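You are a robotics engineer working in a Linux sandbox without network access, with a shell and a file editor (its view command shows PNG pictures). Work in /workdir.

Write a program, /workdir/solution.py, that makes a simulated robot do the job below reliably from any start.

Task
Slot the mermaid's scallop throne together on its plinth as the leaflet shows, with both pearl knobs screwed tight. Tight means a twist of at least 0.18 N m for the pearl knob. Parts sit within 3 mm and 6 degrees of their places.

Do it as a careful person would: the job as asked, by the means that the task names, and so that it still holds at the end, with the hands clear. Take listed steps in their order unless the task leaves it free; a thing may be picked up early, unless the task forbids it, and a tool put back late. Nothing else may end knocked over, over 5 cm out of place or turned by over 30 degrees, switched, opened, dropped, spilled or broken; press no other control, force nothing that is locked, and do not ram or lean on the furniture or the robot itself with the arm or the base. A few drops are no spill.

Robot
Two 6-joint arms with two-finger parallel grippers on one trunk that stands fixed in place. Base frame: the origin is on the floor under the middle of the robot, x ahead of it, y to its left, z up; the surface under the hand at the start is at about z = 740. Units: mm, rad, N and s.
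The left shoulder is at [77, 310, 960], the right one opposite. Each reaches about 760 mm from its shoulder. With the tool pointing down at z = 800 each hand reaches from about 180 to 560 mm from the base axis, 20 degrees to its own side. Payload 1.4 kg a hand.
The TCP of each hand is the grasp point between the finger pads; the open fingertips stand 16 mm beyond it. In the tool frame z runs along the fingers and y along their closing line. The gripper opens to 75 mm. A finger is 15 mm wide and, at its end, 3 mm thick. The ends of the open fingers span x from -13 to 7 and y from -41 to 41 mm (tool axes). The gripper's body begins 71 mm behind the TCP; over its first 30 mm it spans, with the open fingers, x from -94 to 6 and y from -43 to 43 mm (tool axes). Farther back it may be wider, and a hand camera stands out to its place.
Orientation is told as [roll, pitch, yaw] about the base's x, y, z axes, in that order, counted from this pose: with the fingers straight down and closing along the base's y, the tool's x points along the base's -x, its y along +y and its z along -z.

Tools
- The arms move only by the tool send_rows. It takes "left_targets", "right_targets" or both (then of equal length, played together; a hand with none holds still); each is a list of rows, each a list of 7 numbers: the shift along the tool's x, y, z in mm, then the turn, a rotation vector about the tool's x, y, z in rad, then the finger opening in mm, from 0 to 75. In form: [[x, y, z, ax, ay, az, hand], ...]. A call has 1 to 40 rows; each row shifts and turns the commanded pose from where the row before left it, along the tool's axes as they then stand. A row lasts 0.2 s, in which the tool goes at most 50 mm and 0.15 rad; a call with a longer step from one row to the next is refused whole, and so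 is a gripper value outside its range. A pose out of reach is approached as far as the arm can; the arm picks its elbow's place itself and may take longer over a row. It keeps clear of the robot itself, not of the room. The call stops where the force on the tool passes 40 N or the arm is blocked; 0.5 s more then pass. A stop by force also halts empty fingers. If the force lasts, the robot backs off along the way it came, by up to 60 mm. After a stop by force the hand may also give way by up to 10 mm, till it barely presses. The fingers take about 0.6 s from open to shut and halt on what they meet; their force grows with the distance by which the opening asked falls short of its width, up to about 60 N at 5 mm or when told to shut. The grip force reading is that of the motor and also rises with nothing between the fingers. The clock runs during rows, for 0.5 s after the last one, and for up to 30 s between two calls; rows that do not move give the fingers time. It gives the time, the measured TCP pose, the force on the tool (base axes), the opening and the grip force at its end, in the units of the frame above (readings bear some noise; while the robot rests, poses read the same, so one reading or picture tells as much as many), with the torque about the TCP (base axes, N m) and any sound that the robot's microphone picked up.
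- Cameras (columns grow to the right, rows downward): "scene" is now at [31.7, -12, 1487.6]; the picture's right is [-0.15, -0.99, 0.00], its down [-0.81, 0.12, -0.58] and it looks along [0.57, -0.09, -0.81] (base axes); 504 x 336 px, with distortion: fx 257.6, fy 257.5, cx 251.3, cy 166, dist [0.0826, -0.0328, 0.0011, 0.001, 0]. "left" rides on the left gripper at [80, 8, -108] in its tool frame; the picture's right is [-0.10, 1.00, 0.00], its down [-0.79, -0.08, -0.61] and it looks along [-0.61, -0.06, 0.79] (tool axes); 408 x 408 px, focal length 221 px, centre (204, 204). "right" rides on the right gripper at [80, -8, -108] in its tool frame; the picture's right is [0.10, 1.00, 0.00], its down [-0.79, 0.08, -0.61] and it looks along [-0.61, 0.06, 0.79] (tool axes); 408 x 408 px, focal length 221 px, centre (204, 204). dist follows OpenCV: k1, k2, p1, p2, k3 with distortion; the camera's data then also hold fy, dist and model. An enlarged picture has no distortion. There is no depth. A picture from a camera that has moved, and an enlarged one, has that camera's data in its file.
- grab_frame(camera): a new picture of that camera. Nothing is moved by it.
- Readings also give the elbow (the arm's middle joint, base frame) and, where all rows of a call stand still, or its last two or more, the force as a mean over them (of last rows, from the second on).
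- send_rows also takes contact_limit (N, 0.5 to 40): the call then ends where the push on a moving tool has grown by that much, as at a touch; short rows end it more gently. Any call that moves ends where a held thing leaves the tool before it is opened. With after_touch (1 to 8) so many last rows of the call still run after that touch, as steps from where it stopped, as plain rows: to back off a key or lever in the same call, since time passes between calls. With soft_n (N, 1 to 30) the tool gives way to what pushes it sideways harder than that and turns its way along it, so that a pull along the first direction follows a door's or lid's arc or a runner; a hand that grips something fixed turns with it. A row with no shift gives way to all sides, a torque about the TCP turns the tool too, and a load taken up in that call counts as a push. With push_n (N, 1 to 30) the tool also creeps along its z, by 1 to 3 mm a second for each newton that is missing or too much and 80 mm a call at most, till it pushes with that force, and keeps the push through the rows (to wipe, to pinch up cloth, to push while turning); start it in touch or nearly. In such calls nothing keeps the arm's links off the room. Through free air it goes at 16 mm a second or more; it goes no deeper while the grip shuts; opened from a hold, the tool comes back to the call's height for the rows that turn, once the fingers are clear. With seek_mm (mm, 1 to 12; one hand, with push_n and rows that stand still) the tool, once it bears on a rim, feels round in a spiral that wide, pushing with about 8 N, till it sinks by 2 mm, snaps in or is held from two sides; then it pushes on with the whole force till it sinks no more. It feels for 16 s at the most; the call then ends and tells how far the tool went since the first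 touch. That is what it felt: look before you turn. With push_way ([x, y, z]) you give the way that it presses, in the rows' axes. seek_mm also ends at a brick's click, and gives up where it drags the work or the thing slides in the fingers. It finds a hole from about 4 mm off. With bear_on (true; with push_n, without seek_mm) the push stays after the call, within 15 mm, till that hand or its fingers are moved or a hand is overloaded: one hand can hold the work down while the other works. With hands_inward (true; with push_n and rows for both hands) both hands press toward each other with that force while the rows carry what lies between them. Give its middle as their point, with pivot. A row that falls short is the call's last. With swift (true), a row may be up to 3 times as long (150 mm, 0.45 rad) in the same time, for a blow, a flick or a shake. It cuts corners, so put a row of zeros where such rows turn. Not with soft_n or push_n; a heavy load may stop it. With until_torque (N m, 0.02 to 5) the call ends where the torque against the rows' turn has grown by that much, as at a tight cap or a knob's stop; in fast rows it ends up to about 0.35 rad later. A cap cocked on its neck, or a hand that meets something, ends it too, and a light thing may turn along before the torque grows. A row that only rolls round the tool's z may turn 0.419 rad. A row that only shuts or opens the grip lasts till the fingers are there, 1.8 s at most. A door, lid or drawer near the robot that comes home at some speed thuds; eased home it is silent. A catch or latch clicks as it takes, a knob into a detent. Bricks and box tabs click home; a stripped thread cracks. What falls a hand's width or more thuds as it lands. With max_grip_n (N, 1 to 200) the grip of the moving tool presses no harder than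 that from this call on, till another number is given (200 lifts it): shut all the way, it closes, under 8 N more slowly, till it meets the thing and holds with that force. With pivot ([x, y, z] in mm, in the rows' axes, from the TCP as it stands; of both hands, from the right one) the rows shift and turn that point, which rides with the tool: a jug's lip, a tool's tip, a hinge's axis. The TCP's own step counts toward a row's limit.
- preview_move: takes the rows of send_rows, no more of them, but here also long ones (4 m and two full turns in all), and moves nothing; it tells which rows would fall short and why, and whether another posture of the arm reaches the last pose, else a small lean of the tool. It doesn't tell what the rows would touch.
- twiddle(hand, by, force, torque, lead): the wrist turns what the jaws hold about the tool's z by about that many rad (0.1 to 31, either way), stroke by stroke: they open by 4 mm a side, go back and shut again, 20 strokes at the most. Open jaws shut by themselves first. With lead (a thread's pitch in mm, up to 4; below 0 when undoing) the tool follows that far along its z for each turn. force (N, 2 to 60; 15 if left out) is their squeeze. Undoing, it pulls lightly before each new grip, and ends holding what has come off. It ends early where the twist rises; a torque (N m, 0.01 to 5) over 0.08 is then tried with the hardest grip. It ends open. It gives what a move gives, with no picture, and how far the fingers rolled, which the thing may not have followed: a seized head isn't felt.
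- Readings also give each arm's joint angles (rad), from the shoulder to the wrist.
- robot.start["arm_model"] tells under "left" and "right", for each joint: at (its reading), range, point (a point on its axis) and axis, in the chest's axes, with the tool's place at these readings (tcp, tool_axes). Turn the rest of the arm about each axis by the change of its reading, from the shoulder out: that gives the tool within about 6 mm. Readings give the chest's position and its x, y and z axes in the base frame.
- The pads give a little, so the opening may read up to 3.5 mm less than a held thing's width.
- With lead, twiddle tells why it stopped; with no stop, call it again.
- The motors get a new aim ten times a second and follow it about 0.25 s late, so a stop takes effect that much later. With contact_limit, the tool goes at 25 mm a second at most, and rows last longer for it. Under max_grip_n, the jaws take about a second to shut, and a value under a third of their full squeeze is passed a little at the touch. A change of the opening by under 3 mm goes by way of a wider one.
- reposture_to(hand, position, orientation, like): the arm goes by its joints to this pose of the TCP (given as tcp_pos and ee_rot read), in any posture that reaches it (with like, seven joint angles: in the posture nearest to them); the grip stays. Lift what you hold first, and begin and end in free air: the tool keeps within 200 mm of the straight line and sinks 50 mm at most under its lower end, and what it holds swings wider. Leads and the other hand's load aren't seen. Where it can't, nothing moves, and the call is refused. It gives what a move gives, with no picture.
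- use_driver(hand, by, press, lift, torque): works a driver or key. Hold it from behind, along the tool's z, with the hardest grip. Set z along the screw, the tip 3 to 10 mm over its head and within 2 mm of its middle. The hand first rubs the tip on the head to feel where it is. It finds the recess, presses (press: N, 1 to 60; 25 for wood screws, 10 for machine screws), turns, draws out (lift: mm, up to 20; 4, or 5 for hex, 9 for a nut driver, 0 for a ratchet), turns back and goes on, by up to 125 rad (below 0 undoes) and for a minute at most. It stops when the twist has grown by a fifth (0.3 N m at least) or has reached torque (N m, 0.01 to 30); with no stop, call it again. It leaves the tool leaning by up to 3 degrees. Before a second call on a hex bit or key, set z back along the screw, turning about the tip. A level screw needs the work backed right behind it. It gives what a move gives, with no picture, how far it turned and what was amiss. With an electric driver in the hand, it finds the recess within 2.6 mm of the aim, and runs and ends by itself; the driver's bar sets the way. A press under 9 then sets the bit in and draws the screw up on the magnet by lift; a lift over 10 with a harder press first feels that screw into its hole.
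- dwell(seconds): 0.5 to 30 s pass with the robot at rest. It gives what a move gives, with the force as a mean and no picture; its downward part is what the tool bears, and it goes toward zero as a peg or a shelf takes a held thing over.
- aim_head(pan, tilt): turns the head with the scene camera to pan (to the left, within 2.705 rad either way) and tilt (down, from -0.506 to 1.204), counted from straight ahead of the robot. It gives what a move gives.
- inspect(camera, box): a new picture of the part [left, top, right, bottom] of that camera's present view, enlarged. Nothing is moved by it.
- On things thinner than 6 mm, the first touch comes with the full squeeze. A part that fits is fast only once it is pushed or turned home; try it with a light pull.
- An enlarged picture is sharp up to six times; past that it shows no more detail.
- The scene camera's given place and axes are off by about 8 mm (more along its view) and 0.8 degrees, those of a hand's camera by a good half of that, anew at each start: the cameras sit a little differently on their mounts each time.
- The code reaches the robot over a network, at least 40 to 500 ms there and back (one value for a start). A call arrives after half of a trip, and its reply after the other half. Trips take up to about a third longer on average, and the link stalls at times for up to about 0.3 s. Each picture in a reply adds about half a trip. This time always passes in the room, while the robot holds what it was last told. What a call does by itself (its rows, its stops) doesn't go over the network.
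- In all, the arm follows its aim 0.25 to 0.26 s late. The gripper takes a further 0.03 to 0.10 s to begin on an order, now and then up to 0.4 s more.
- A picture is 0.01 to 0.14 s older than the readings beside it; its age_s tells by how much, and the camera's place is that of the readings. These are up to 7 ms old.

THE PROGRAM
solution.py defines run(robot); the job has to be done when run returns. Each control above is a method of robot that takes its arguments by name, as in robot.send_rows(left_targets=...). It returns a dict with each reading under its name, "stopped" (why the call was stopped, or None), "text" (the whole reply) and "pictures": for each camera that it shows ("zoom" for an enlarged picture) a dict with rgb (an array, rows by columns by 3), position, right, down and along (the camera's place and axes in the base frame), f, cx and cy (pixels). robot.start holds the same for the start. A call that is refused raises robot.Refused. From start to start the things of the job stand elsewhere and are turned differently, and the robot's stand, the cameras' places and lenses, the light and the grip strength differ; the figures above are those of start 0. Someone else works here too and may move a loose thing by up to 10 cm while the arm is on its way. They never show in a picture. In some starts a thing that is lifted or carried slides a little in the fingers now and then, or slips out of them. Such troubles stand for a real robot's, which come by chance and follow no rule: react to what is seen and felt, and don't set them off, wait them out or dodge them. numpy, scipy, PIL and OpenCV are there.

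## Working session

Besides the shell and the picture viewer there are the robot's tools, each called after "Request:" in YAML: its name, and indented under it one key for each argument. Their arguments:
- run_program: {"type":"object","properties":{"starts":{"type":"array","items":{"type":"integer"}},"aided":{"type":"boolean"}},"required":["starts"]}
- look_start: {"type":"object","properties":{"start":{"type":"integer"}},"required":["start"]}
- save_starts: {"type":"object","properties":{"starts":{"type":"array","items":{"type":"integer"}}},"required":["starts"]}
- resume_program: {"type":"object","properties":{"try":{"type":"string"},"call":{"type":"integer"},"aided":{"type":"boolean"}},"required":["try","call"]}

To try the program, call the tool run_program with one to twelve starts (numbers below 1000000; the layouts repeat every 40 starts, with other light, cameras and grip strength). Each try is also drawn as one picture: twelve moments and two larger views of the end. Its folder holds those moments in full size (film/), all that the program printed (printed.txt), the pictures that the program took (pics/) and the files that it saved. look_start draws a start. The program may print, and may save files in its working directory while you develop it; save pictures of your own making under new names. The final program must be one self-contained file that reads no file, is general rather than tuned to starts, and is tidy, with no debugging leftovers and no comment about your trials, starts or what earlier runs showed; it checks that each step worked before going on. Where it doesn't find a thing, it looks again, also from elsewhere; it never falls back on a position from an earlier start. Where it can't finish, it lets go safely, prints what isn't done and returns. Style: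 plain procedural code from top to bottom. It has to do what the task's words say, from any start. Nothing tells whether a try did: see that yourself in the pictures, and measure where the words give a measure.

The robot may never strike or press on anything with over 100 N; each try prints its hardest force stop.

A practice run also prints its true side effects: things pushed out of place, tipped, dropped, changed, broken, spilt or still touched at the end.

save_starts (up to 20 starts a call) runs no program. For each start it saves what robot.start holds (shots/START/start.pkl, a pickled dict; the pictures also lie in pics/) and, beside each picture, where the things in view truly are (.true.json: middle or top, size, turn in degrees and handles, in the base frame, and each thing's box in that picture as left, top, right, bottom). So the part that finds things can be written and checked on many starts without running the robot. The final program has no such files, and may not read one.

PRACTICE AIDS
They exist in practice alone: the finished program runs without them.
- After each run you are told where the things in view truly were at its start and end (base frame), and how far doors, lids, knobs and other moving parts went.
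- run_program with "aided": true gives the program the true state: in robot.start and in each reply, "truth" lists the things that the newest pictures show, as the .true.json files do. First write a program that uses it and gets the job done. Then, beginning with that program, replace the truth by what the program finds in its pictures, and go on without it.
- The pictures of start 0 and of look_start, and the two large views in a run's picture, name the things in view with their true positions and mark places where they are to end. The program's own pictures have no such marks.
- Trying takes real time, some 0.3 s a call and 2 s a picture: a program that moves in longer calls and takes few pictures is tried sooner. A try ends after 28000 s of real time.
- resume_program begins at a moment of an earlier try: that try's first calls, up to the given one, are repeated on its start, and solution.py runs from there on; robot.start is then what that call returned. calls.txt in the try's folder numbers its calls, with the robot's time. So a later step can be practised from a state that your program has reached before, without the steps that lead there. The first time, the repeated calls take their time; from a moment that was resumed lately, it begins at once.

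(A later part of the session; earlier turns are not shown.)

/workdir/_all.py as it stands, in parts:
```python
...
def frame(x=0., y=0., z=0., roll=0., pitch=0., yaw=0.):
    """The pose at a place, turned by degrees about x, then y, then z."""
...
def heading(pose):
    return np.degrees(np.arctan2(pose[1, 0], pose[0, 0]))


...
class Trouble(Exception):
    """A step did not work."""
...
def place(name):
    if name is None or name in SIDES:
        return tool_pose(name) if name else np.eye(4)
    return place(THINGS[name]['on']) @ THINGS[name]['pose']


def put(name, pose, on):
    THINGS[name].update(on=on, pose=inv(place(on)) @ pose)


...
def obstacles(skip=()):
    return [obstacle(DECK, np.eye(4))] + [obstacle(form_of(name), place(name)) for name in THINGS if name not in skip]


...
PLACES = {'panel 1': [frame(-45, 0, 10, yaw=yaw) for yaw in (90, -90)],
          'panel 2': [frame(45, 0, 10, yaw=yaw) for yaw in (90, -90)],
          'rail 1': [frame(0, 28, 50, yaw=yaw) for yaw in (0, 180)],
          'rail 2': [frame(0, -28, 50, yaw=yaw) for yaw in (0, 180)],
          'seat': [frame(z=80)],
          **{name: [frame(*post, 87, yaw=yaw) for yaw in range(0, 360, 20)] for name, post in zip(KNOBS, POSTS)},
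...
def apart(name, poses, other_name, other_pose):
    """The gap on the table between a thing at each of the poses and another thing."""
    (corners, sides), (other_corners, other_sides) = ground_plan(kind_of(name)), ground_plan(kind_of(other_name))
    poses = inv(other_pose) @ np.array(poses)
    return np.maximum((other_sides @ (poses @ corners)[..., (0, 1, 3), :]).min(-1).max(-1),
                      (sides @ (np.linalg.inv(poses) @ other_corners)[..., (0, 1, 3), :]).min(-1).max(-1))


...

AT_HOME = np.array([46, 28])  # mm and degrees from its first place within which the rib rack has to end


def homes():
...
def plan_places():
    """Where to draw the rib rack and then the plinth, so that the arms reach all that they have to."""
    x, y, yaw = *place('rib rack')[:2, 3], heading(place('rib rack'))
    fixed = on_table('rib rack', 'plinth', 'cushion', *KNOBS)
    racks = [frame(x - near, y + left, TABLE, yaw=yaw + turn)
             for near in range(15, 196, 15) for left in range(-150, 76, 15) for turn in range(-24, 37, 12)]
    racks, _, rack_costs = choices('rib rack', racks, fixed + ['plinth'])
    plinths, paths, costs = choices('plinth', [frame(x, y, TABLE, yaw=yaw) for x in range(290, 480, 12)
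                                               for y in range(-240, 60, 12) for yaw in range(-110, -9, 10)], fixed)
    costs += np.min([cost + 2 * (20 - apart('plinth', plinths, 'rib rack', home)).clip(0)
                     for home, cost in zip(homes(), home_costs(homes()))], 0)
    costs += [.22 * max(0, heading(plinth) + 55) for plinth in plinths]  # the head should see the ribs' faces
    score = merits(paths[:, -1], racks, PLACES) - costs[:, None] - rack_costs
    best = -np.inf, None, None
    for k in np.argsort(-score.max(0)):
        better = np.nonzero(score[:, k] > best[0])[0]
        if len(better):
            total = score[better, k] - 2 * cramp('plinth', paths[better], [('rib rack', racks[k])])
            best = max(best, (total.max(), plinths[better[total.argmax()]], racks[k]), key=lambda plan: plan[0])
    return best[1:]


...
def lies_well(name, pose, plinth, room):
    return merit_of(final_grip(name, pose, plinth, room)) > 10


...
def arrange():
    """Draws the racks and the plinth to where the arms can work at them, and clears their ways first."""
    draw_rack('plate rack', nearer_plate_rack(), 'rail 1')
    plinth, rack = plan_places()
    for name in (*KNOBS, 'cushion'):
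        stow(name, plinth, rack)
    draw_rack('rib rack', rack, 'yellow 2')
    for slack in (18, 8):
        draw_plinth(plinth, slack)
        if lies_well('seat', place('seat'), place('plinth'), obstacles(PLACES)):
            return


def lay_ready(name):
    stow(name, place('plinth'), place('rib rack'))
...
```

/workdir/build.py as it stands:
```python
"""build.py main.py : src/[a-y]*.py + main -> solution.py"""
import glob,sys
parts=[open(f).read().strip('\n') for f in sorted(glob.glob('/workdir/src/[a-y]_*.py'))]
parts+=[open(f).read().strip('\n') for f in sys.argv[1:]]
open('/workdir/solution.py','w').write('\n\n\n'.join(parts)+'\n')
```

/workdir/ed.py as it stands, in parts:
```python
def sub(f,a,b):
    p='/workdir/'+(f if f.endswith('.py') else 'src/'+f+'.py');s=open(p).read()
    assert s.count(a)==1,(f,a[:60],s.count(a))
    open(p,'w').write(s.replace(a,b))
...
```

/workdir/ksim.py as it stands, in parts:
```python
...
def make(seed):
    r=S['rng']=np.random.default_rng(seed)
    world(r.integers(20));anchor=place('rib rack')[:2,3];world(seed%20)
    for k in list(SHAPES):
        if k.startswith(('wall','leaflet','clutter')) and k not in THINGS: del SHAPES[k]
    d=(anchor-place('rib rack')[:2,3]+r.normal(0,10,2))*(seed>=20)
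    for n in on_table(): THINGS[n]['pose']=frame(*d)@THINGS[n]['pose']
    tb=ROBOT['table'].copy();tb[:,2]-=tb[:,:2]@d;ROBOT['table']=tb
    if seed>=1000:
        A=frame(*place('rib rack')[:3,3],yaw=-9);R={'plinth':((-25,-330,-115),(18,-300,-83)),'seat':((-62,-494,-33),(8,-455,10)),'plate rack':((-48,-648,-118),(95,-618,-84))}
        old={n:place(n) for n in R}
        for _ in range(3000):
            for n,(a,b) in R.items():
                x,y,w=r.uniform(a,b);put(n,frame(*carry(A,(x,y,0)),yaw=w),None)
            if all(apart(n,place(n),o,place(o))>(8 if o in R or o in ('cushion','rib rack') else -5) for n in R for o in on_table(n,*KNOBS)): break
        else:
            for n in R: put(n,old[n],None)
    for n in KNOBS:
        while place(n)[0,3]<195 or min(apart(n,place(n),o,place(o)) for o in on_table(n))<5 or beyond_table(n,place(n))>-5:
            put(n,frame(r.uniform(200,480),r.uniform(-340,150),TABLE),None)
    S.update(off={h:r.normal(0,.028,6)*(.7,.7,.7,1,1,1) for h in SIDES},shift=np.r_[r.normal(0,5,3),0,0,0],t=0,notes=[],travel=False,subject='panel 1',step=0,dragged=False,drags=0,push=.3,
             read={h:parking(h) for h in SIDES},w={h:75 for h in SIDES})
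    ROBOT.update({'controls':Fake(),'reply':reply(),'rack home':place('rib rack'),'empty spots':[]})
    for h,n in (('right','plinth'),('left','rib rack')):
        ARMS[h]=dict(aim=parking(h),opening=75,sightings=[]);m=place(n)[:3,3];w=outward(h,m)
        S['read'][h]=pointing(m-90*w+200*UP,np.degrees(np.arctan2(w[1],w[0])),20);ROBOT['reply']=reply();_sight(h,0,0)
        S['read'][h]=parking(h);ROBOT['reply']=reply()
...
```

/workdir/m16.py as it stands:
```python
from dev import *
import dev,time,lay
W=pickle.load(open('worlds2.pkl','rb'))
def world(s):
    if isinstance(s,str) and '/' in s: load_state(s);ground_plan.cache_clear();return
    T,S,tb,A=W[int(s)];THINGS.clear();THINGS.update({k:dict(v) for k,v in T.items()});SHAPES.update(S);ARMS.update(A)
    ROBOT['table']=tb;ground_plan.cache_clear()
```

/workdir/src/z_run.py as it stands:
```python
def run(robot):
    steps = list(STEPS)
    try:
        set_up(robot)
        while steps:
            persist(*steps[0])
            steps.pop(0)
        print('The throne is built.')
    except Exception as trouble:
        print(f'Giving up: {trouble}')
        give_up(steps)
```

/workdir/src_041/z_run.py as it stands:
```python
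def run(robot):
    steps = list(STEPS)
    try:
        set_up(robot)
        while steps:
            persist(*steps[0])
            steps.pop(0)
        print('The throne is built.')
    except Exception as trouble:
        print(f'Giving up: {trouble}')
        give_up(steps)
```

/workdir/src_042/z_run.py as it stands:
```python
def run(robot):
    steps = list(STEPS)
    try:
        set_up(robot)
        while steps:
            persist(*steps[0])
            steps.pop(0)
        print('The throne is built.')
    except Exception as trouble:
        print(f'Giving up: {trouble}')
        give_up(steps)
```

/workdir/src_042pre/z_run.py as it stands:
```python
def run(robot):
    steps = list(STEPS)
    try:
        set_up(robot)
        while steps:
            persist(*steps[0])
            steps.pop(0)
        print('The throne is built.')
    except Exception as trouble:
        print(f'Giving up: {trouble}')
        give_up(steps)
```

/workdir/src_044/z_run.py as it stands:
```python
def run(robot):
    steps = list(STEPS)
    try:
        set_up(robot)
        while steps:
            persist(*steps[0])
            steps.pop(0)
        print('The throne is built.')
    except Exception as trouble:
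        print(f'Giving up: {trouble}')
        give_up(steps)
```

View /workdir/runs/044_start30/pics/011_zoom.png

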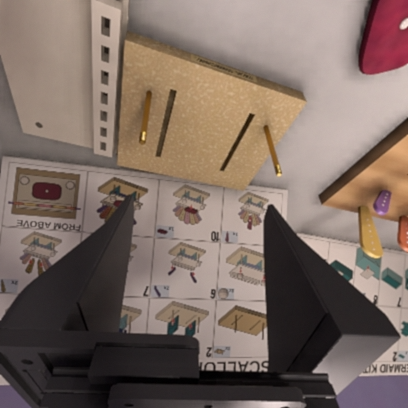

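```bash
cd /workdir; cat ed.py | head -30; cat > e1.py <<'E'
from ed import *
sub('i_plan',"""    costs += [.22 * max(0, heading(plinth) + 55)""","""    costs += 5 * (BESIDE_SEAT + 12 - apart('plinth', paths[:, -1], 'seat', place('seat'))).clip(0)
    costs += [.22 * max(0, heading(plinth) + 55)""")
sub('i_plan',"""AT_HOME = np.array([46, 28])  # mm and degrees from its first place within which the rib rack has to end
""","""AT_HOME = np.array([46, 28])  # mm and degrees from its first place within which the rib rack has to end
BESIDE_SEAT = 16  # mm that a finger needs between the seat and the plinth
""")
sub('n_job',"""        if lies_well('seat', place('seat'), place('plinth'), obstacles(PLACES)):
            return
""","""        if lies_well('seat', place('seat'), place('plinth'), obstacles(PLACES)):
            return
    if apart('plinth', place('plinth'), 'seat', place('seat')) < BESIDE_SEAT:
        raise Trouble('the plinth stands too near to the seat')
""")
E
python3 e1.py
python3 - <<'E'
s=open('/workdir/ksim.py').read()
s=s.replace("world(r.integers(20));anchor=place('rib rack')[:2,3];world(seed%20)","world(r.integers(20 if seed<2000 else 32));anchor=place('rib rack')[:2,3];world(seed%20 if seed<2000 else seed%1000%32)")
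s=s.replace("*(seed>=20)\n","*(20<=seed<3000)\n")
s=s.replace("if seed>=1000:","if 1000<=seed<3000:")
s=s.replace("""            if all(apart(n,place(n),o,place(o))>(8 if o""","""            if seed>=2000 and seed%2:
                for n,o in (('seat','plinth'),('plate rack','seat')):
                    if r.random()<.7: put(n,frame(y=apart(n,place(n),o,place(o))-1)@place(n),None)
            if all(apart(n,place(n),o,place(o))>((8 if seed<2000 else 0) if o""")
open('/workdir/ksim.py','w').write(s)
E
(LAST=7 timeout 170 python3 ksim.py 3030 $(seq 2001 4 2060) > k1.txt 2>&1 &  LAST=7 timeout 170 python3 ksim.py 4030 $(seq 2003 4 2060) > k2.txt 2>&1; wait); cat k1.txt k2.txt | cut -c1-150
```

```text
def sub(f,a,b):
    p='/workdir/'+(f if f.endswith('.py') else 'src/'+f+'.py');s=open(p).read()
    assert s.count(a)==1,(f,a[:60],s.count(a))
    open(p,'w').write(s.replace(a,b))
def redef(f,name,text):
    p='/workdir/src/'+f+'.py';s=open(p).read();i=s.index(f'def {name}(');j=s.find('\n\n\n',i)
    open(p,'w').write(s[:i]+text.strip('\n')+(s[j:] if j>0 else '\n'))
== 3030 RACK [62. 27.] plinth [ 319. -103.] -85 drags 4 sim 348 real 32
     [0] Trouble: (pushed cushion to [336. -79.]) 
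     [0] Trouble: (pushed cushion to [337. -30.]) 
     [5] near right limb -2.7 ['wall']
     [5] near right limb 0.2 ['wall']
     [6] merit seat 22 right 20
== 2001 RACK [100.   4.] plinth [371.   4.] -68 drags 2 sim 366 real 15
     [0] Trouble: (pushed knob 2 to [398.  34.]) 
     [6] merit seat 29 right 0
== 2005 RACK [82.  8.] plinth [408.  11.] -77 drags 4 sim 408 real 14
     [0] Trouble: (pushed knob 1 to [458.  64.]) 
     [6] merit seat 19 right 10
== 2009 RACK [75.  4.] plinth [360.  22.] -62 drags 2 sim 322 real 16
     [0] Trouble: (pushed knob 2 to [353.  86.]) 
     [6] merit seat 35 right 10
== 2013 RACK [105.  28.] plinth [ 370. -121.] -85 drags 3 sim 383 real 16
     [0] Trouble: (pushed knob 1 to [440. 163.]) 
     [6] merit seat 31 right 10
== 2017 RACK [81. 12.] plinth [398.  42.] -72 drags 3 sim 373 real 55
     [6] merit seat 17 right 10
== 2021 OK plinth [317. -42.] -60 drags 1 sim 279 real 20
     [0] Trouble: (pushed cushion to [447.  52.]) 
     [6] merit seat 35 right 10
== 4030 RACK [37. 29.] plinth [ 335. -129.] -76 drags 2 sim 303 real 13
     [5] near right limb -0.1 ['wall']
     [6] merit seat 35 right 10
== 2003 OK plinth [292.  34.] -110 drags 4 sim 398 real 24
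     [0] Trouble: (pushed knob 2 to [235. 123.]) 
     [0] near left hand -4.8 []
     [0] Trouble: (pushed cushion to [344. 105.]) 
     [6] seat laid right [ 323. -344.] -114
     [6] merit seat 35 right 10
== 2007 RACK [118.   0.] plinth [371.  -3.] -72 drags 2 sim 340 real 13
     [6] merit seat 24 right 10
== 2011 RACK [87.  2.] plinth [383. -10.] -75 drags 4 sim 410 real 17
     [0] Trouble: (pushed cushion to [553.  17.]) 
     [6] merit seat 25 right 10
== 2015 OK plinth [286.  31.] -65 drags 2 sim 348 real 14
     [6] merit seat 19 right 20
== 2019 RACK [106.   2.] plinth [379. -25.] -82 drags 2 sim 363 real 22
     [0] Trouble: (pushed knob 1 to [457.  28.]) 
     [0] Trouble: (pushed knob 2 to [351. 167.]) 
     [6] merit seat 12 right 10
== 2023 RACK [117.  16.] plinth [ 372. -132.] -82 drags 3 sim 339 real 11
     [6] merit seat 34 right 0
== 2027 RACK [93. 26.] plinth [ 360. -119.] -89 drags 5 sim 418 real 14
     [6] merit seat 23 right 20
== 2031 RACK [107.  30.] plinth [386. -94.] -93 drags 2 sim 344 real 18
     [0] Trouble: (pushed knob 1 to [428.  -5.]) 
     [6] merit seat 12 right 20
== 2035 RACK [87. 17.] plinth [350. -11.] -65 drags 2 sim 279 real 17
     [0] Trouble: (pushed knob 1 to [618. 157.]) 
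     [1] Trouble: (pushed cushion to [543. 124.]) 
     [6] merit seat 34 right 10
```

```bash
cd /workdir; for d in runs/044_* runs/042_* runs/03[0-9]_*; do echo $d $(stat -c %y $d/solution.py | cut -c12-19) $(stat -c %y $d/pics/000_left.png | cut -c12-19) $(stat -c %y $d/film.png | cut -c12-19) $(tail -1 $d/calls.txt); done | head -60; nproc; python3 build.py src/z_run.py; awk 'length>120' solution.py; cp solution.py final_045.py; cp -r src src_045
```

```text
runs/044_start28 15:56:58 00:00:00 00:00:00 804 1690.8 s inspect
runs/044_start29 15:56:58 00:00:00 00:00:00 785 1309.7 s inspect
runs/044_start30 15:56:58 00:00:00 00:00:00 253 412.4 s send_rows
runs/044_start31 15:56:59 00:00:00 00:00:00 891 1741.5 s inspect
runs/042_start24 14:11:26 00:00:00 00:00:00 747 1232.8 s inspect
runs/042_start25 14:11:25 00:00:00 00:00:00 232 420.4 s send_rows
runs/042_start26 14:11:26 00:00:00 00:00:00 871 1585.3 s inspect
runs/042_start27 14:11:25 00:00:00 00:00:00 780 1400.1 s inspect
runs/030_start0 22:52:56 00:00:00 171 346.7 s inspect
runs/030_start10 22:52:55 00:00:00 188 385.3 s inspect
runs/030_start13 22:52:56 00:00:00 223 428.7 s inspect
runs/030_start3 22:52:55 00:00:00 134 287.9 s inspect
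runs/031_start0 23:36:32 00:00:00 941 1558.8 s inspect
runs/031_start10 23:36:31 00:00:00 422 813.0 s inspect
runs/031_start2 23:36:32 00:00:00 741 1259.9 s send_rows
runs/031_start3 23:36:32 00:00:00 627 1110.6 s send_rows
runs/032_start0 00:28:43 00:00:00 1102 1835.7 s inspect
runs/033_start42 01:18:16 00:00:00 934 1748.9 s send_rows
runs/033_start43 01:18:17 00:00:00 824 1823.6 s inspect
runs/033_start46 01:18:16 00:00:00 561 1070.2 s send_rows
runs/033_start50 01:18:16 00:00:00 847 1857.8 s inspect
runs/034_start48 02:25:42 00:00:00 868 1853.9 s send_rows
runs/034_start49 02:25:42 00:00:00 1087 2047.5 s inspect
runs/034_start56 02:25:42 00:00:00 1095 2076.8 s inspect
runs/034_start59 02:25:42 00:00:00 1344 2751.8 s inspect
runs/035_start42 04:06:13 00:00:00 126 284.7 s inspect
runs/035_start48 04:06:13 00:00:00 237 465.6 s inspect
runs/035_start56 04:06:13 00:00:00 217 433.9 s inspect
runs/035_start59 04:06:13 00:00:00 259 563.3 s inspect
runs/036_start42 04:29:57 00:00:00 1099 1989.2 s inspect
runs/036_start46 04:29:58 00:00:00 382 801.9 s send_rows
runs/036_start48 04:29:58 00:00:00 868 1611.5 s send_rows
runs/036_start57 04:29:57 00:00:00 100 194.8 s send_rows
runs/037_start40 05:49:36 00:00:00 892 1703.8 s inspect
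runs/037_start46 05:49:36 00:00:00 807 1495.0 s inspect
runs/037_start48 05:49:36 00:00:00 916 1634.2 s inspect
runs/037_start57 05:49:36 00:00:00 907 1528.9 s inspect
runs/038_start57 06:58:20 00:00:00 862 1456.3 s inspect
runs/039_start41 08:05:16 00:00:00 889 1529.0 s inspect
runs/039_start44 08:05:16 00:00:00 868 1582.8 s inspect
runs/039_start45 08:05:16 00:00:00 1174 1942.7 s inspect
runs/039_start47 08:05:16 00:00:00 312 620.0 s send_rows
2stat: cannot statx 'runs/030_start0/pics/000_left.png': No such file or directory
stat: cannot statx 'runs/030_start10/pics/000_left.png': No such file or directory
stat: cannot statx 'runs/030_start13/pics/000_left.png': No such file or directory
stat: cannot statx 'runs/030_start3/pics/000_left.png': No such file or directory
stat: cannot statx 'runs/031_start0/pics/000_left.png': No such file or directory
stat: cannot statx 'runs/031_start10/pics/000_left.png': No such file or directory
stat: cannot statx 'runs/031_start2/pics/000_left.png': No such file or directory
stat: cannot statx 'runs/031_start3/pics/000_left.png': No such file or directory
stat: cannot statx 'runs/032_start0/pics/000_left.png': No such file or directory
stat: cannot statx 'runs/033_start42/pics/000_left.png': No such file or directory
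stat: cannot statx 'runs/033_start43/pics/000_left.png': No such file or directory
stat: cannot statx 'runs/033_start46/pics/000_left.png': No such file or directory
stat: cannot statx 'runs/033_start50/pics/000_left.png': No such file or directory
stat: cannot statx 'runs/034_start48/pics/000_left.png': No such file or directory
stat: cannot statx 'runs/034_start49/pics/000_left.png': No such file or directory
stat: cannot statx 'runs/034_start56/pics/000_left.png': No such file or directory
stat: cannot statx 'runs/034_start59/pics/000_left.png': No such file or directory
stat: cannot statx 'runs/035_start42/pics/000_left.png': No such file or directory
stat: cannot statx 'runs/035_start48/pics/000_left.png': No such file or directory
stat: cannot statx 'runs/035_start56/pics/000_left.png': No such file or directory
stat: cannot statx 'runs/035_start59/pics/000_left.png': No such file or directory
stat: cannot statx 'runs/036_start42/pics/000_left.png': No such file or directory
stat: cannot statx 'runs/036_start46/pics/000_left.png': No such file or directory
stat: cannot statx 'runs/036_start48/pics/000_left.png': No such file or directory
stat: cannot statx 'runs/036_start57/pics/000_left.png': No such file or directory
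stat: cannot statx 'runs/037_start40/pics/000_left.png': No such file or directory
stat: cannot statx 'runs/037_start46/pics/000_left.png': No such file or directory
stat: cannot statx 'runs/037_start48/pics/000_left.png': No such file or directory
stat: cannot statx 'runs/037_start57/pics/000_left.png': No such file or directory
stat: cannot statx 'runs/038_start57/pics/000_left.png': No such file or directory
stat: cannot statx 'runs/039_start41/pics/000_left.png': No such file or directory
stat: cannot statx 'runs/039_start44/pics/000_left.png': No such file or directory
stat: cannot statx 'runs/039_start45/pics/000_left.png': No such file or directory
stat: cannot statx 'runs/039_start47/pics/000_left.png': No such file or directory
```

```bash
cd /workdir; (setsid nohup nice -n 19 timeout 2700 python3 ksim.py 3030 4030 $(seq 2100 2190) > k3.txt 2>&1 &) ; (setsid nohup sh -c 'sleep 600; ps aux --sort=-%cpu | head -8 > ps.txt' >/dev/null 2>&1 &)
```

```text
(no output)
```

Request:
run_program:
  starts: [32,33,34,35]

```text
start 32: the program ran to its end; ended at 1600 s after 953 calls; force stops 0; side effects: none; picture: runs/045_start32/film.png
truly, at the start (base frame, mm): throne plinth middle [483.0, -184.0, 789.0], turned -103.0 degrees; teal side panel middle [482.0, -522.0, 783.0], turned -103.0 degrees; blue cross rail middle [400.0, -503.0, 763.0], turned -103.0 degrees; teal side panel middle [522.0, -531.0, 783.0], turned -103.0 degrees; blue cross rail middle [441.0, -513.0, 763.0], turned -103.0 degrees; throne seat middle [473.0, -361.0, 751.0], turned -8.0 degrees; pink shell rib middle [580.0, 184.0, 808.0], turned -99.0 degrees; yellow shell rib middle [603.0, 61.0, 803.0], turned -99.0 degrees; yellow shell rib middle [479.0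, 80.0, 803.0], turned -99.0 degrees; orange shell rib middle [535.0, 169.0, 792.0], turned -99.0 degrees; orange shell rib middle [618.0, 156.0, 792.0], turned -99.0 degrees; purple shell rib middle [562.0, 67.0, 780.0], turned -99.0 degrees; purple shell rib middle [494.0, 179.0, 780.0], turned -99.0 degrees; red velvet cushion middle [577.0, -52.0, 749.0], turned -35.0 degrees; pearl knob middle [328.0, -251.0, 752.0], turned 109.0 degrees; pearl knob middle [387.0, -3.0, 752.0], turned 42.0 degrees
truly, at the end (base frame, mm): throne plinth middle [380.0, -120.0, 789.0], turned -89.0 degrees; teal side panel middle [380.0, -75.0, 785.0], turned 1.0 degrees; teal side panel middle [381.0, -165.0, 785.0], turned -179.0 degrees; throne seat middle [381.0, -121.0, 831.0], turned -89.0 degrees; pink shell rib middle [421.0, -120.0, 889.0], turned -90.0 degrees; yellow shell rib middle [421.0, -160.0, 884.0], turned -89.0 degrees; yellow shell rib middle [419.0, -80.0, 884.0], turned 91.0 degrees; orange shell rib middle [420.0, -56.0, 873.0], turned 91.0 degrees; orange shell rib middle [422.0, -184.0, 873.0], turned -89.0 degrees; purple shell rib middle [420.0, -39.0, 860.0], turned 91.0 degrees; purple shell rib middle [422.0, -202.0, 860.0], turned -89.0 degrees; red velvet cushion middle [373.0, -121.0, 836.0], turned 90.0 degrees; pearl knob middle [346.0, -188.0, 839.0], turned -117.0 degrees; pearl knob middle [344.0, -52.0, 839.0], turned -169.0 degrees; tail fabric middle [469.0, 323.0, 748.0], turned -13.0 degrees; panel rack middle [435.0, -516.0, 748.0], turned -102.0 degrees
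The throne is built.

start 33: the program ran to its end; ended at 1319 s after 852 calls; force stops 0; side effects: none; picture: runs/045_start33/film.png
truly, at the start (base frame, mm): throne plinth middle [403.0, -94.0, 789.0], turned -93.0 degrees; teal side panel middle [433.0, -438.0, 783.0], turned -106.0 degrees; blue cross rail middle [353.0, -415.0, 763.0], turned -106.0 degrees; teal side panel middle [474.0, -449.0, 783.0], turned -106.0 degrees; blue cross rail middle [393.0, -426.0, 763.0], turned -106.0 degrees; throne seat middle [352.0, -248.0, 751.0], turned -8.0 degrees; pink shell rib middle [474.0, 290.0, 808.0], turned -99.0 degrees; yellow shell rib middle [497.0, 167.0, 803.0], turned -99.0 degrees; yellow shell rib middle [372.0, 187.0, 803.0], turned -99.0 degrees; orange shell rib middle [429.0, 275.0, 792.0], turned -99.0 degrees; orange shell rib middle [512.0, 262.0, 792.0], turned -99.0 degrees; purple shell rib middle [455.0, 173.0, 780.0], turned -99.0 degrees; purple shell rib middle [388.0, 285.0, 780.0], turned -99.0 degrees; red velvet cushion middle [486.0, 53.0, 749.0], turned -7.0 degrees; pearl knob middle [273.0, 42.0, 752.0], turned -137.0 degrees; pearl knob middle [386.0, 52.0, 752.0], turned -102.0 degrees
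truly, at the end (base frame, mm): throne plinth middle [303.0, -29.0, 789.0], turned -65.0 degrees; teal side panel middle [284.0, 12.0, 785.0], turned -155.0 degrees; teal side panel middle [322.0, -69.0, 785.0], turned 25.0 degrees; throne seat middle [303.0, -28.0, 831.0], turned -65.0 degrees; pink shell rib middle [339.0, -11.0, 889.0], turned 115.0 degrees; yellow shell rib middle [356.0, -47.0, 884.0], turned -65.0 degrees; yellow shell rib middle [321.0, 24.0, 884.0], turned 115.0 degrees; orange shell rib middle [311.0, 47.0, 873.0], turned 115.0 degrees; orange shell rib middle [366.0, -69.0, 873.0], turned -65.0 degrees; purple shell rib middle [304.0, 63.0, 860.0], turned 115.0 degrees; purple shell rib middle [374.0, -85.0, 860.0], turned -65.0 degrees; red velvet cushion middle [296.0, -31.0, 836.0], turned -65.0 degrees; pearl knob middle [300.0, -105.0, 839.0], turned -35.0 degrees; pearl knob middle [243.0, 19.0, 839.0], turned 52.0 degrees; tail fabric middle [363.0, 429.0, 748.0], turned -13.0 degrees; panel rack middle [413.0, -432.0, 748.0], turned -106.0 degrees
The throne is built.

start 34: the program ran to its end; ended at 1569 s after 898 calls; force stops 0; side effects: none; picture: runs/045_start34/film.png
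truly, at the start (base frame, mm): throne plinth middle [462.0, -105.0, 789.0], turned -94.0 degrees; teal side panel middle [400.0, -406.0, 783.0], turned -112.0 degrees; blue cross rail middle [323.0, -375.0, 763.0], turned -112.0 degrees; teal side panel middle [439.0, -422.0, 783.0], turned -112.0 degrees; blue cross rail middle [362.0, -391.0, 763.0], turned -112.0 degrees; throne seat middle [435.0, -265.0, 751.0], turned -9.0 degrees; pink shell rib middle [545.0, 290.0, 808.0], turned -99.0 degrees; yellow shell rib middle [568.0, 167.0, 803.0], turned -99.0 degrees; yellow shell rib middle [443.0, 187.0, 803.0], turned -99.0 degrees; orange shell rib middle [500.0, 275.0, 792.0], turned -99.0 degrees; orange shell rib middle [583.0, 262.0, 792.0], turned -99.0 degrees; purple shell rib middle [526.0, 173.0, 780.0], turned -99.0 degrees; purple shell rib middle [459.0, 285.0, 780.0], turned -99.0 degrees; red velvet cushion middle [557.0, 53.0, 749.0], turned -7.0 degrees; pearl knob middle [369.0, 103.0, 752.0], turned 97.0 degrees; pearl knob middle [350.0, 27.0, 752.0], turned -63.0 degrees
truly, at the end (base frame, mm): throne plinth middle [383.0, -3.0, 789.0], turned -77.0 degrees; teal side panel middle [373.0, 41.0, 785.0], turned 13.0 degrees; teal side panel middle [393.0, -47.0, 785.0], turned -167.0 degrees; throne seat middle [383.0, -2.0, 831.0], turned -77.0 degrees; pink shell rib middle [422.0, 8.0, 889.0], turned 103.0 degrees; yellow shell rib middle [431.0, -31.0, 884.0], turned -77.0 degrees; yellow shell rib middle [413.0, 46.0, 884.0], turned 103.0 degrees; orange shell rib middle [407.0, 70.0, 873.0], turned 103.0 degrees; orange shell rib middle [437.0, -55.0, 873.0], turned -77.0 degrees; purple shell rib middle [403.0, 87.0, 860.0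], turned 103.0 degrees; purple shell rib middle [440.0, -72.0, 860.0], turned -77.0 degrees; red velvet cushion middle [373.0, -3.0, 836.0], turned 104.0 degrees; pearl knob middle [334.0, 56.0, 839.0], turned 105.0 degrees; pearl knob middle [364.0, -77.0, 839.0], turned -101.0 degrees; panel rack middle [382.0, -399.0, 748.0], turned -112.0 degrees; tail fabric middle [434.0, 429.0, 748.0], turned -13.0 degrees
Trouble: the pink 1 is not quite in its place
The throne is built.

start 35: the program ran to its end; ended at 1440 s after 825 calls; force stops 0; side effects: none; picture: runs/045_start35/film.png
truly, at the start (base frame, mm): throne plinth middle [458.0, -91.0, 789.0], turned -127.0 degrees; teal side panel middle [522.0, -425.0, 783.0], turned -81.0 degrees; blue cross rail middle [439.0, -438.0, 763.0], turned -81.0 degrees; teal side panel middle [563.0, -418.0, 783.0], turned -81.0 degrees; blue cross rail middle [480.0, -431.0, 763.0], turned -81.0 degrees; throne seat middle [363.0, -267.0, 751.0], turned 16.0 degrees; pink shell rib middle [545.0, 290.0, 808.0], turned -99.0 degrees; yellow shell rib middle [568.0, 167.0, 803.0], turned -99.0 degrees; yellow shell rib middle [443.0, 187.0, 803.0], turned -99.0 degrees; orange shell rib middle [500.0, 275.0, 792.0], turned -99.0 degrees; orange shell rib middle [583.0, 262.0, 792.0], turned -99.0 degrees; purple shell rib middle [526.0, 173.0, 780.0], turned -99.0 degrees; purple shell rib middle [459.0, 285.0, 780.0], turned -99.0 degrees; red velvet cushion middle [557.0, 53.0, 749.0], turned -7.0 degrees; pearl knob middle [373.0, 361.0, 752.0], turned 30.0 degrees; pearl knob middle [435.0, 65.0, 752.0], turned -78.0 degrees
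truly, at the end (base frame, mm): throne plinth middle [356.0, -7.0, 789.0], turned -73.0 degrees; teal side panel middle [343.0, 36.0, 785.0], turned 17.0 degrees; teal side panel middle [369.0, -50.0, 785.0], turned -163.0 degrees; throne seat middle [357.0, -8.0, 831.0], turned -73.0 degrees; pink shell rib middle [398.0, 5.0, 889.0], turned 107.0 degrees; yellow shell rib middle [407.0, -34.0, 884.0], turned -73.0 degrees; yellow shell rib middle [384.0, 42.0, 884.0], turned 107.0 degrees; orange shell rib middle [377.0, 65.0, 873.0], turned 107.0 degrees; orange shell rib middle [414.0, -58.0, 873.0], turned -73.0 degrees; purple shell rib middle [372.0, 82.0, 860.0], turned 107.0 degrees; purple shell rib middle [419.0, -75.0, 860.0], turned -73.0 degrees; red velvet cushion middle [349.0, -9.0, 836.0], turned 107.0 degrees; pearl knob middle [303.0, 48.0, 839.0], turned 56.0 degrees; pearl knob middle [342.0, -82.0, 839.0], turned -128.0 degrees; tail fabric middle [434.0, 429.0, 748.0], turned -13.0 degrees; panel rack middle [501.0, -428.0, 748.0], turned -81.0 degrees
The throne is built.
```

```bash
cd /workdir; cat ps.txt | cut -c1-150; grep -c "^==" k3.txt; grep "^==" k3.txt | grep -v " OK "; grep -v "merit seat\|pushed" k3.txt | cut -c1-140 | head -150
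```

```text
0
bash: line 92: setsid: command not foundcat: ps.txt: No such file or directory
```

View /workdir/runs/045_start34/film.png

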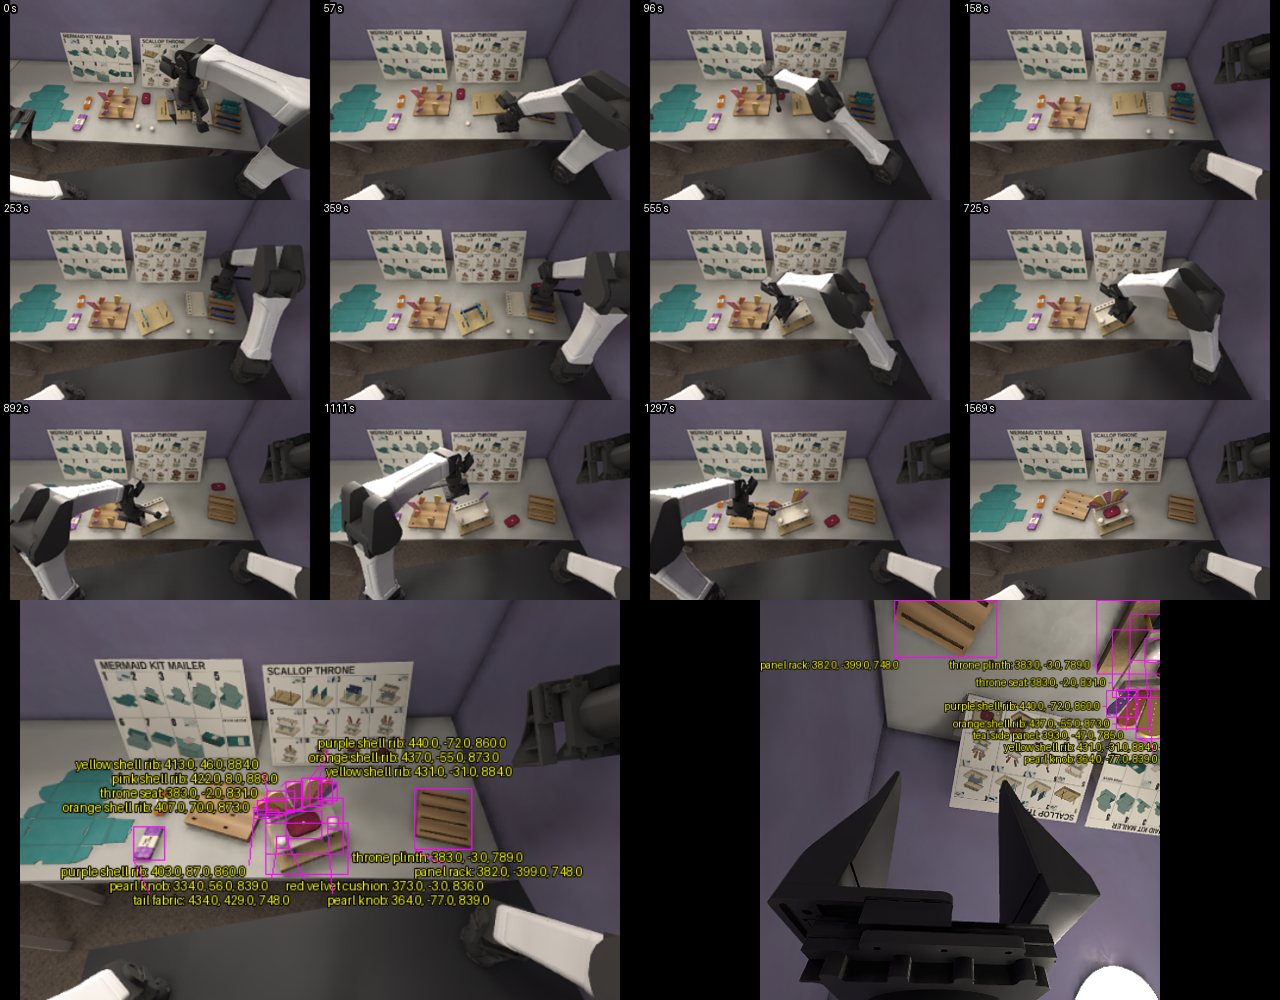

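```bash
cd /workdir; python3 - <<'E'
import subprocess
subprocess.Popen('timeout 2500 nice -n 19 python3 ksim.py 3030 4030 $(seq 2100 2190) > k3.txt 2>&1',shell=True,start_new_session=True,stdout=subprocess.DEVNULL,stderr=subprocess.DEVNULL)
E
sleep 3; cat k3.txt; cmp solution.py final_045.py
```

```text
(no output)
```

Request:
run_program:
  starts: [36,37,38,39]

```text
start 36: the program ran to its end; ended at 1610 s after 856 calls; force stops 0; side effects: none; picture: runs/046_start36/film.png
truly, at the start (base frame, mm): throne plinth middle [472.0, -108.0, 789.0], turned -108.0 degrees; teal side panel middle [525.0, -433.0, 783.0], turned -87.0 degrees; blue cross rail middle [441.0, -437.0, 763.0], turned -87.0 degrees; teal side panel middle [567.0, -431.0, 783.0], turned -87.0 degrees; blue cross rail middle [483.0, -435.0, 763.0], turned -87.0 degrees; throne seat middle [374.0, -272.0, 751.0], turned 12.0 degrees; pink shell rib middle [545.0, 290.0, 808.0], turned -99.0 degrees; yellow shell rib middle [568.0, 167.0, 803.0], turned -99.0 degrees; yellow shell rib middle [443.0, 187.0, 803.0], turned -99.0 degrees; orange shell rib middle [500.0, 275.0, 792.0], turned -99.0 degrees; orange shell rib middle [583.0, 262.0, 792.0], turned -99.0 degrees; purple shell rib middle [526.0, 173.0, 780.0], turned -99.0 degrees; purple shell rib middle [459.0, 285.0, 780.0], turned -99.0 degrees; red velvet cushion middle [557.0, 53.0, 749.0], turned -7.0 degrees; pearl knob middle [340.0, 46.0, 752.0], turned 88.0 degrees; pearl knob middle [347.0, 114.0, 752.0], turned -144.0 degrees
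truly, at the end (base frame, mm): throne plinth middle [348.0, -1.0, 789.0], turned -75.0 degrees; teal side panel middle [337.0, 42.0, 785.0], turned 15.0 degrees; teal side panel middle [360.0, -45.0, 785.0], turned -165.0 degrees; throne seat middle [349.0, 0.0, 831.0], turned -75.0 degrees; pink shell rib middle [387.0, 10.0, 889.0], turned 105.0 degrees; yellow shell rib middle [398.0, -28.0, 884.0], turned -75.0 degrees; yellow shell rib middle [377.0, 48.0, 884.0], turned 105.0 degrees; orange shell rib middle [371.0, 72.0, 873.0], turned 105.0 degrees; orange shell rib middle [404.0, -52.0, 873.0], turned -75.0 degrees; purple shell rib middle [366.0, 89.0, 860.0], turned 105.0 degrees; purple shell rib middle [409.0, -69.0, 860.0], turned -75.0 degrees; red velvet cushion middle [341.0, -2.0, 836.0], turned 105.0 degrees; pearl knob middle [332.0, -76.0, 839.0], turned -159.0 degrees; pearl knob middle [297.0, 56.0, 839.0], turned -16.0 degrees; tail fabric middle [434.0, 429.0, 748.0], turned -13.0 degrees
The throne is built.

start 37: the program ran to its end; ended at 1466 s after 850 calls; force stops 0; side effects: none; picture: runs/046_start37/film.png
truly, at the start (base frame, mm): throne plinth middle [465.0, -85.0, 789.0], turned -95.0 degrees; teal side panel middle [446.0, -407.0, 783.0], turned -93.0 degrees; blue cross rail middle [362.0, -402.0, 763.0], turned -93.0 degrees; teal side panel middle [488.0, -409.0, 783.0], turned -93.0 degrees; blue cross rail middle [404.0, -404.0, 763.0], turned -93.0 degrees; throne seat middle [422.0, -237.0, 751.0], turned -11.0 degrees; pink shell rib middle [524.0, 281.0, 808.0], turned -69.0 degrees; yellow shell rib middle [606.0, 186.0, 803.0], turned -69.0 degrees; yellow shell rib middle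 [488.0, 141.0, 803.0], turned -69.0 degrees; orange shell rib middle [493.0, 246.0, 792.0], turned -69.0 degrees; orange shell rib middle [571.0, 276.0, 792.0], turned -69.0 degrees; purple shell rib middle [567.0, 170.0, 780.0], turned -69.0 degrees; purple shell rib middle [452.0, 234.0, 780.0], turned -69.0 degrees; red velvet cushion middle [557.0, 53.0, 749.0], turned -7.0 degrees; pearl knob middle [375.0, 54.0, 752.0], turned 66.0 degrees; pearl knob middle [420.0, 107.0, 752.0], turned -89.0 degrees
truly, at the end (base frame, mm): throne plinth middle [371.0, 16.0, 789.0], turned -64.0 degrees; teal side panel middle [351.0, 57.0, 785.0], turned 26.0 degrees; teal side panel middle [391.0, -24.0, 785.0], turned 26.0 degrees; throne seat middle [371.0, 16.0, 831.0], turned -64.0 degrees; pink shell rib middle [407.0, 34.0, 889.0], turned -64.0 degrees; yellow shell rib middle [424.0, -2.0, 884.0], turned -64.0 degrees; yellow shell rib middle [388.0, 69.0, 884.0], turned 116.0 degrees; orange shell rib middle [379.0, 91.0, 873.0], turned 116.0 degrees; orange shell rib middle [436.0, -23.0, 873.0], turned -64.0 degrees; purple shell rib middle [371.0, 107.0, 860.0], turned 116.0 degrees; purple shell rib middle [443.0, -39.0, 860.0], turned -64.0 degrees; red velvet cushion middle [363.0, 13.0, 836.0], turned 116.0 degrees; pearl knob middle [369.0, -60.0, 839.0], turned 40.0 degrees; pearl knob middle [310.0, 63.0, 839.0], turned 70.0 degrees; panel rack middle [424.0, -406.0, 748.0], turned -93.0 degrees; tail fabric middle [434.0, 429.0, 748.0], turned -13.0 degrees
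The throne is built.

start 38: the program ran to its end; ended at 1406 s after 778 calls; force stops 0; side effects: none; picture: runs/046_start38/film.png
truly, at the start (base frame, mm): throne plinth middle [416.0, -202.0, 789.0], turned -93.0 degrees; teal side panel middle [456.0, -526.0, 783.0], turned -82.0 degrees; blue cross rail middle [373.0, -538.0, 763.0], turned -82.0 degrees; teal side panel middle [498.0, -520.0, 783.0], turned -82.0 degrees; blue cross rail middle [414.0, -532.0, 763.0], turned -82.0 degrees; throne seat middle [399.0, -361.0, 751.0], turned -5.0 degrees; pink shell rib middle [509.0, 184.0, 808.0], turned -99.0 degrees; yellow shell rib middle [532.0, 61.0, 803.0], turned -99.0 degrees; yellow shell rib middle [408.0, 81.0, 803.0], turned -99.0 degrees; orange shell rib middle [464.0, 169.0, 792.0], turned -99.0 degrees; orange shell rib middle [547.0, 156.0, 792.0], turned -99.0 degrees; purple shell rib middle [491.0, 67.0, 780.0], turned -99.0 degrees; purple shell rib middle [423.0, 179.0, 780.0], turned -99.0 degrees; red velvet cushion middle [521.0, -51.0, 749.0], turned -6.0 degrees; pearl knob middle [363.0, 254.0, 752.0], turned 137.0 degrees; pearl knob middle [272.0, -290.0, 752.0], turned -65.0 degrees
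truly, at the end (base frame, mm): throne plinth middle [335.0, -116.0, 789.0], turned -80.0 degrees; teal side panel middle [327.0, -72.0, 785.0], turned 11.0 degrees; teal side panel middle [343.0, -160.0, 785.0], turned 10.0 degrees; throne seat middle [335.0, -117.0, 831.0], turned -80.0 degrees; pink shell rib middle [375.0, -110.0, 889.0], turned 100.0 degrees; yellow shell rib middle [382.0, -149.0, 884.0], turned -80.0 degrees; yellow shell rib middle [368.0, -71.0, 884.0], turned 100.0 degrees; orange shell rib middle [363.0, -47.0, 873.0], turned 100.0 degrees; orange shell rib middle [386.0, -173.0, 873.0], turned -80.0 degrees; purple shell rib middle [360.0, -29.0, 860.0], turned 100.0 degrees; purple shell rib middle [389.0, -190.0, 860.0], turned -80.0 degrees; red velvet cushion middle [328.0, -119.0, 836.0], turned 100.0 degrees; pearl knob middle [288.0, -55.0, 839.0], turned 3.0 degrees; pearl knob middle [312.0, -189.0, 839.0], turned 57.0 degrees; tail fabric middle [399.0, 323.0, 748.0], turned -13.0 degrees; teal mailer right front ear middle [399.0, 498.0, 741.0], turned to -0.0 degrees (shut 90.0, open 0.0)
truly, parts that move: teal mailer right front ear turns from 90 (shut) to 0 (open) degrees: -0 at the start, -0 to -0 on the way, -0 at the end
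Trouble: the right arm was stopped on its way
The throne is built.

start 39: the program ran to its end; ended at 1379 s after 832 calls; force stops 0; side effects: none; picture: runs/046_start39/film.png
truly, at the start (base frame, mm): throne plinth middle [467.0, -87.0, 789.0], turned -92.0 degrees; teal side panel middle [502.0, -422.0, 783.0], turned -81.0 degrees; blue cross rail middle [419.0, -435.0, 763.0], turned -81.0 degrees; teal side panel middle [543.0, -415.0, 783.0], turned -81.0 degrees; blue cross rail middle [460.0, -429.0, 763.0], turned -81.0 degrees; throne seat middle [433.0, -257.0, 751.0], turned -9.0 degrees; pink shell rib middle [545.0, 290.0, 808.0], turned -99.0 degrees; yellow shell rib middle [568.0, 167.0, 803.0], turned -99.0 degrees; yellow shell rib middle [443.0, 187.0, 803.0], turned -99.0 degrees; orange shell rib middle [500.0, 275.0, 792.0], turned -99.0 degrees; orange shell rib middle [583.0, 262.0, 792.0], turned -99.0 degrees; purple shell rib middle [526.0, 173.0, 780.0], turned -99.0 degrees; purple shell rib middle [459.0, 285.0, 780.0], turned -99.0 degrees; red velvet cushion middle [557.0, 53.0, 749.0], turned -7.0 degrees; pearl knob middle [390.0, 67.0, 752.0], turned -42.0 degrees; pearl knob middle [325.0, 44.0, 752.0], turned 112.0 degrees
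truly, at the end (base frame, mm): throne plinth middle [356.0, 13.0, 789.0], turned -76.0 degrees; teal side panel middle [345.0, 57.0, 785.0], turned 15.0 degrees; teal side panel middle [367.0, -31.0, 785.0], turned 14.0 degrees; throne seat middle [356.0, 13.0, 831.0], turned -75.0 degrees; pink shell rib middle [395.0, 23.0, 889.0], turned 105.0 degrees; yellow shell rib middle [405.0, -15.0, 884.0], turned -75.0 degrees; yellow shell rib middle [385.0, 61.0, 884.0], turned 105.0 degrees; orange shell rib middle [378.0, 85.0, 873.0], turned 105.0 degrees; orange shell rib middle [412.0, -39.0, 873.0], turned -75.0 degrees; purple shell rib middle [374.0, 102.0, 860.0], turned 105.0 degrees; purple shell rib middle [416.0, -56.0, 860.0], turned -75.0 degrees; red velvet cushion middle [349.0, 10.0, 836.0], turned 104.0 degrees; pearl knob middle [305.0, 70.0, 839.0], turned -101.0 degrees; pearl knob middle [339.0, -61.0, 839.0], turned -22.0 degrees; tail fabric middle [434.0, 429.0, 748.0], turned -13.0 degrees; panel rack middle [481.0, -425.0, 748.0], turned -81.0 degrees
The throne is built.
```

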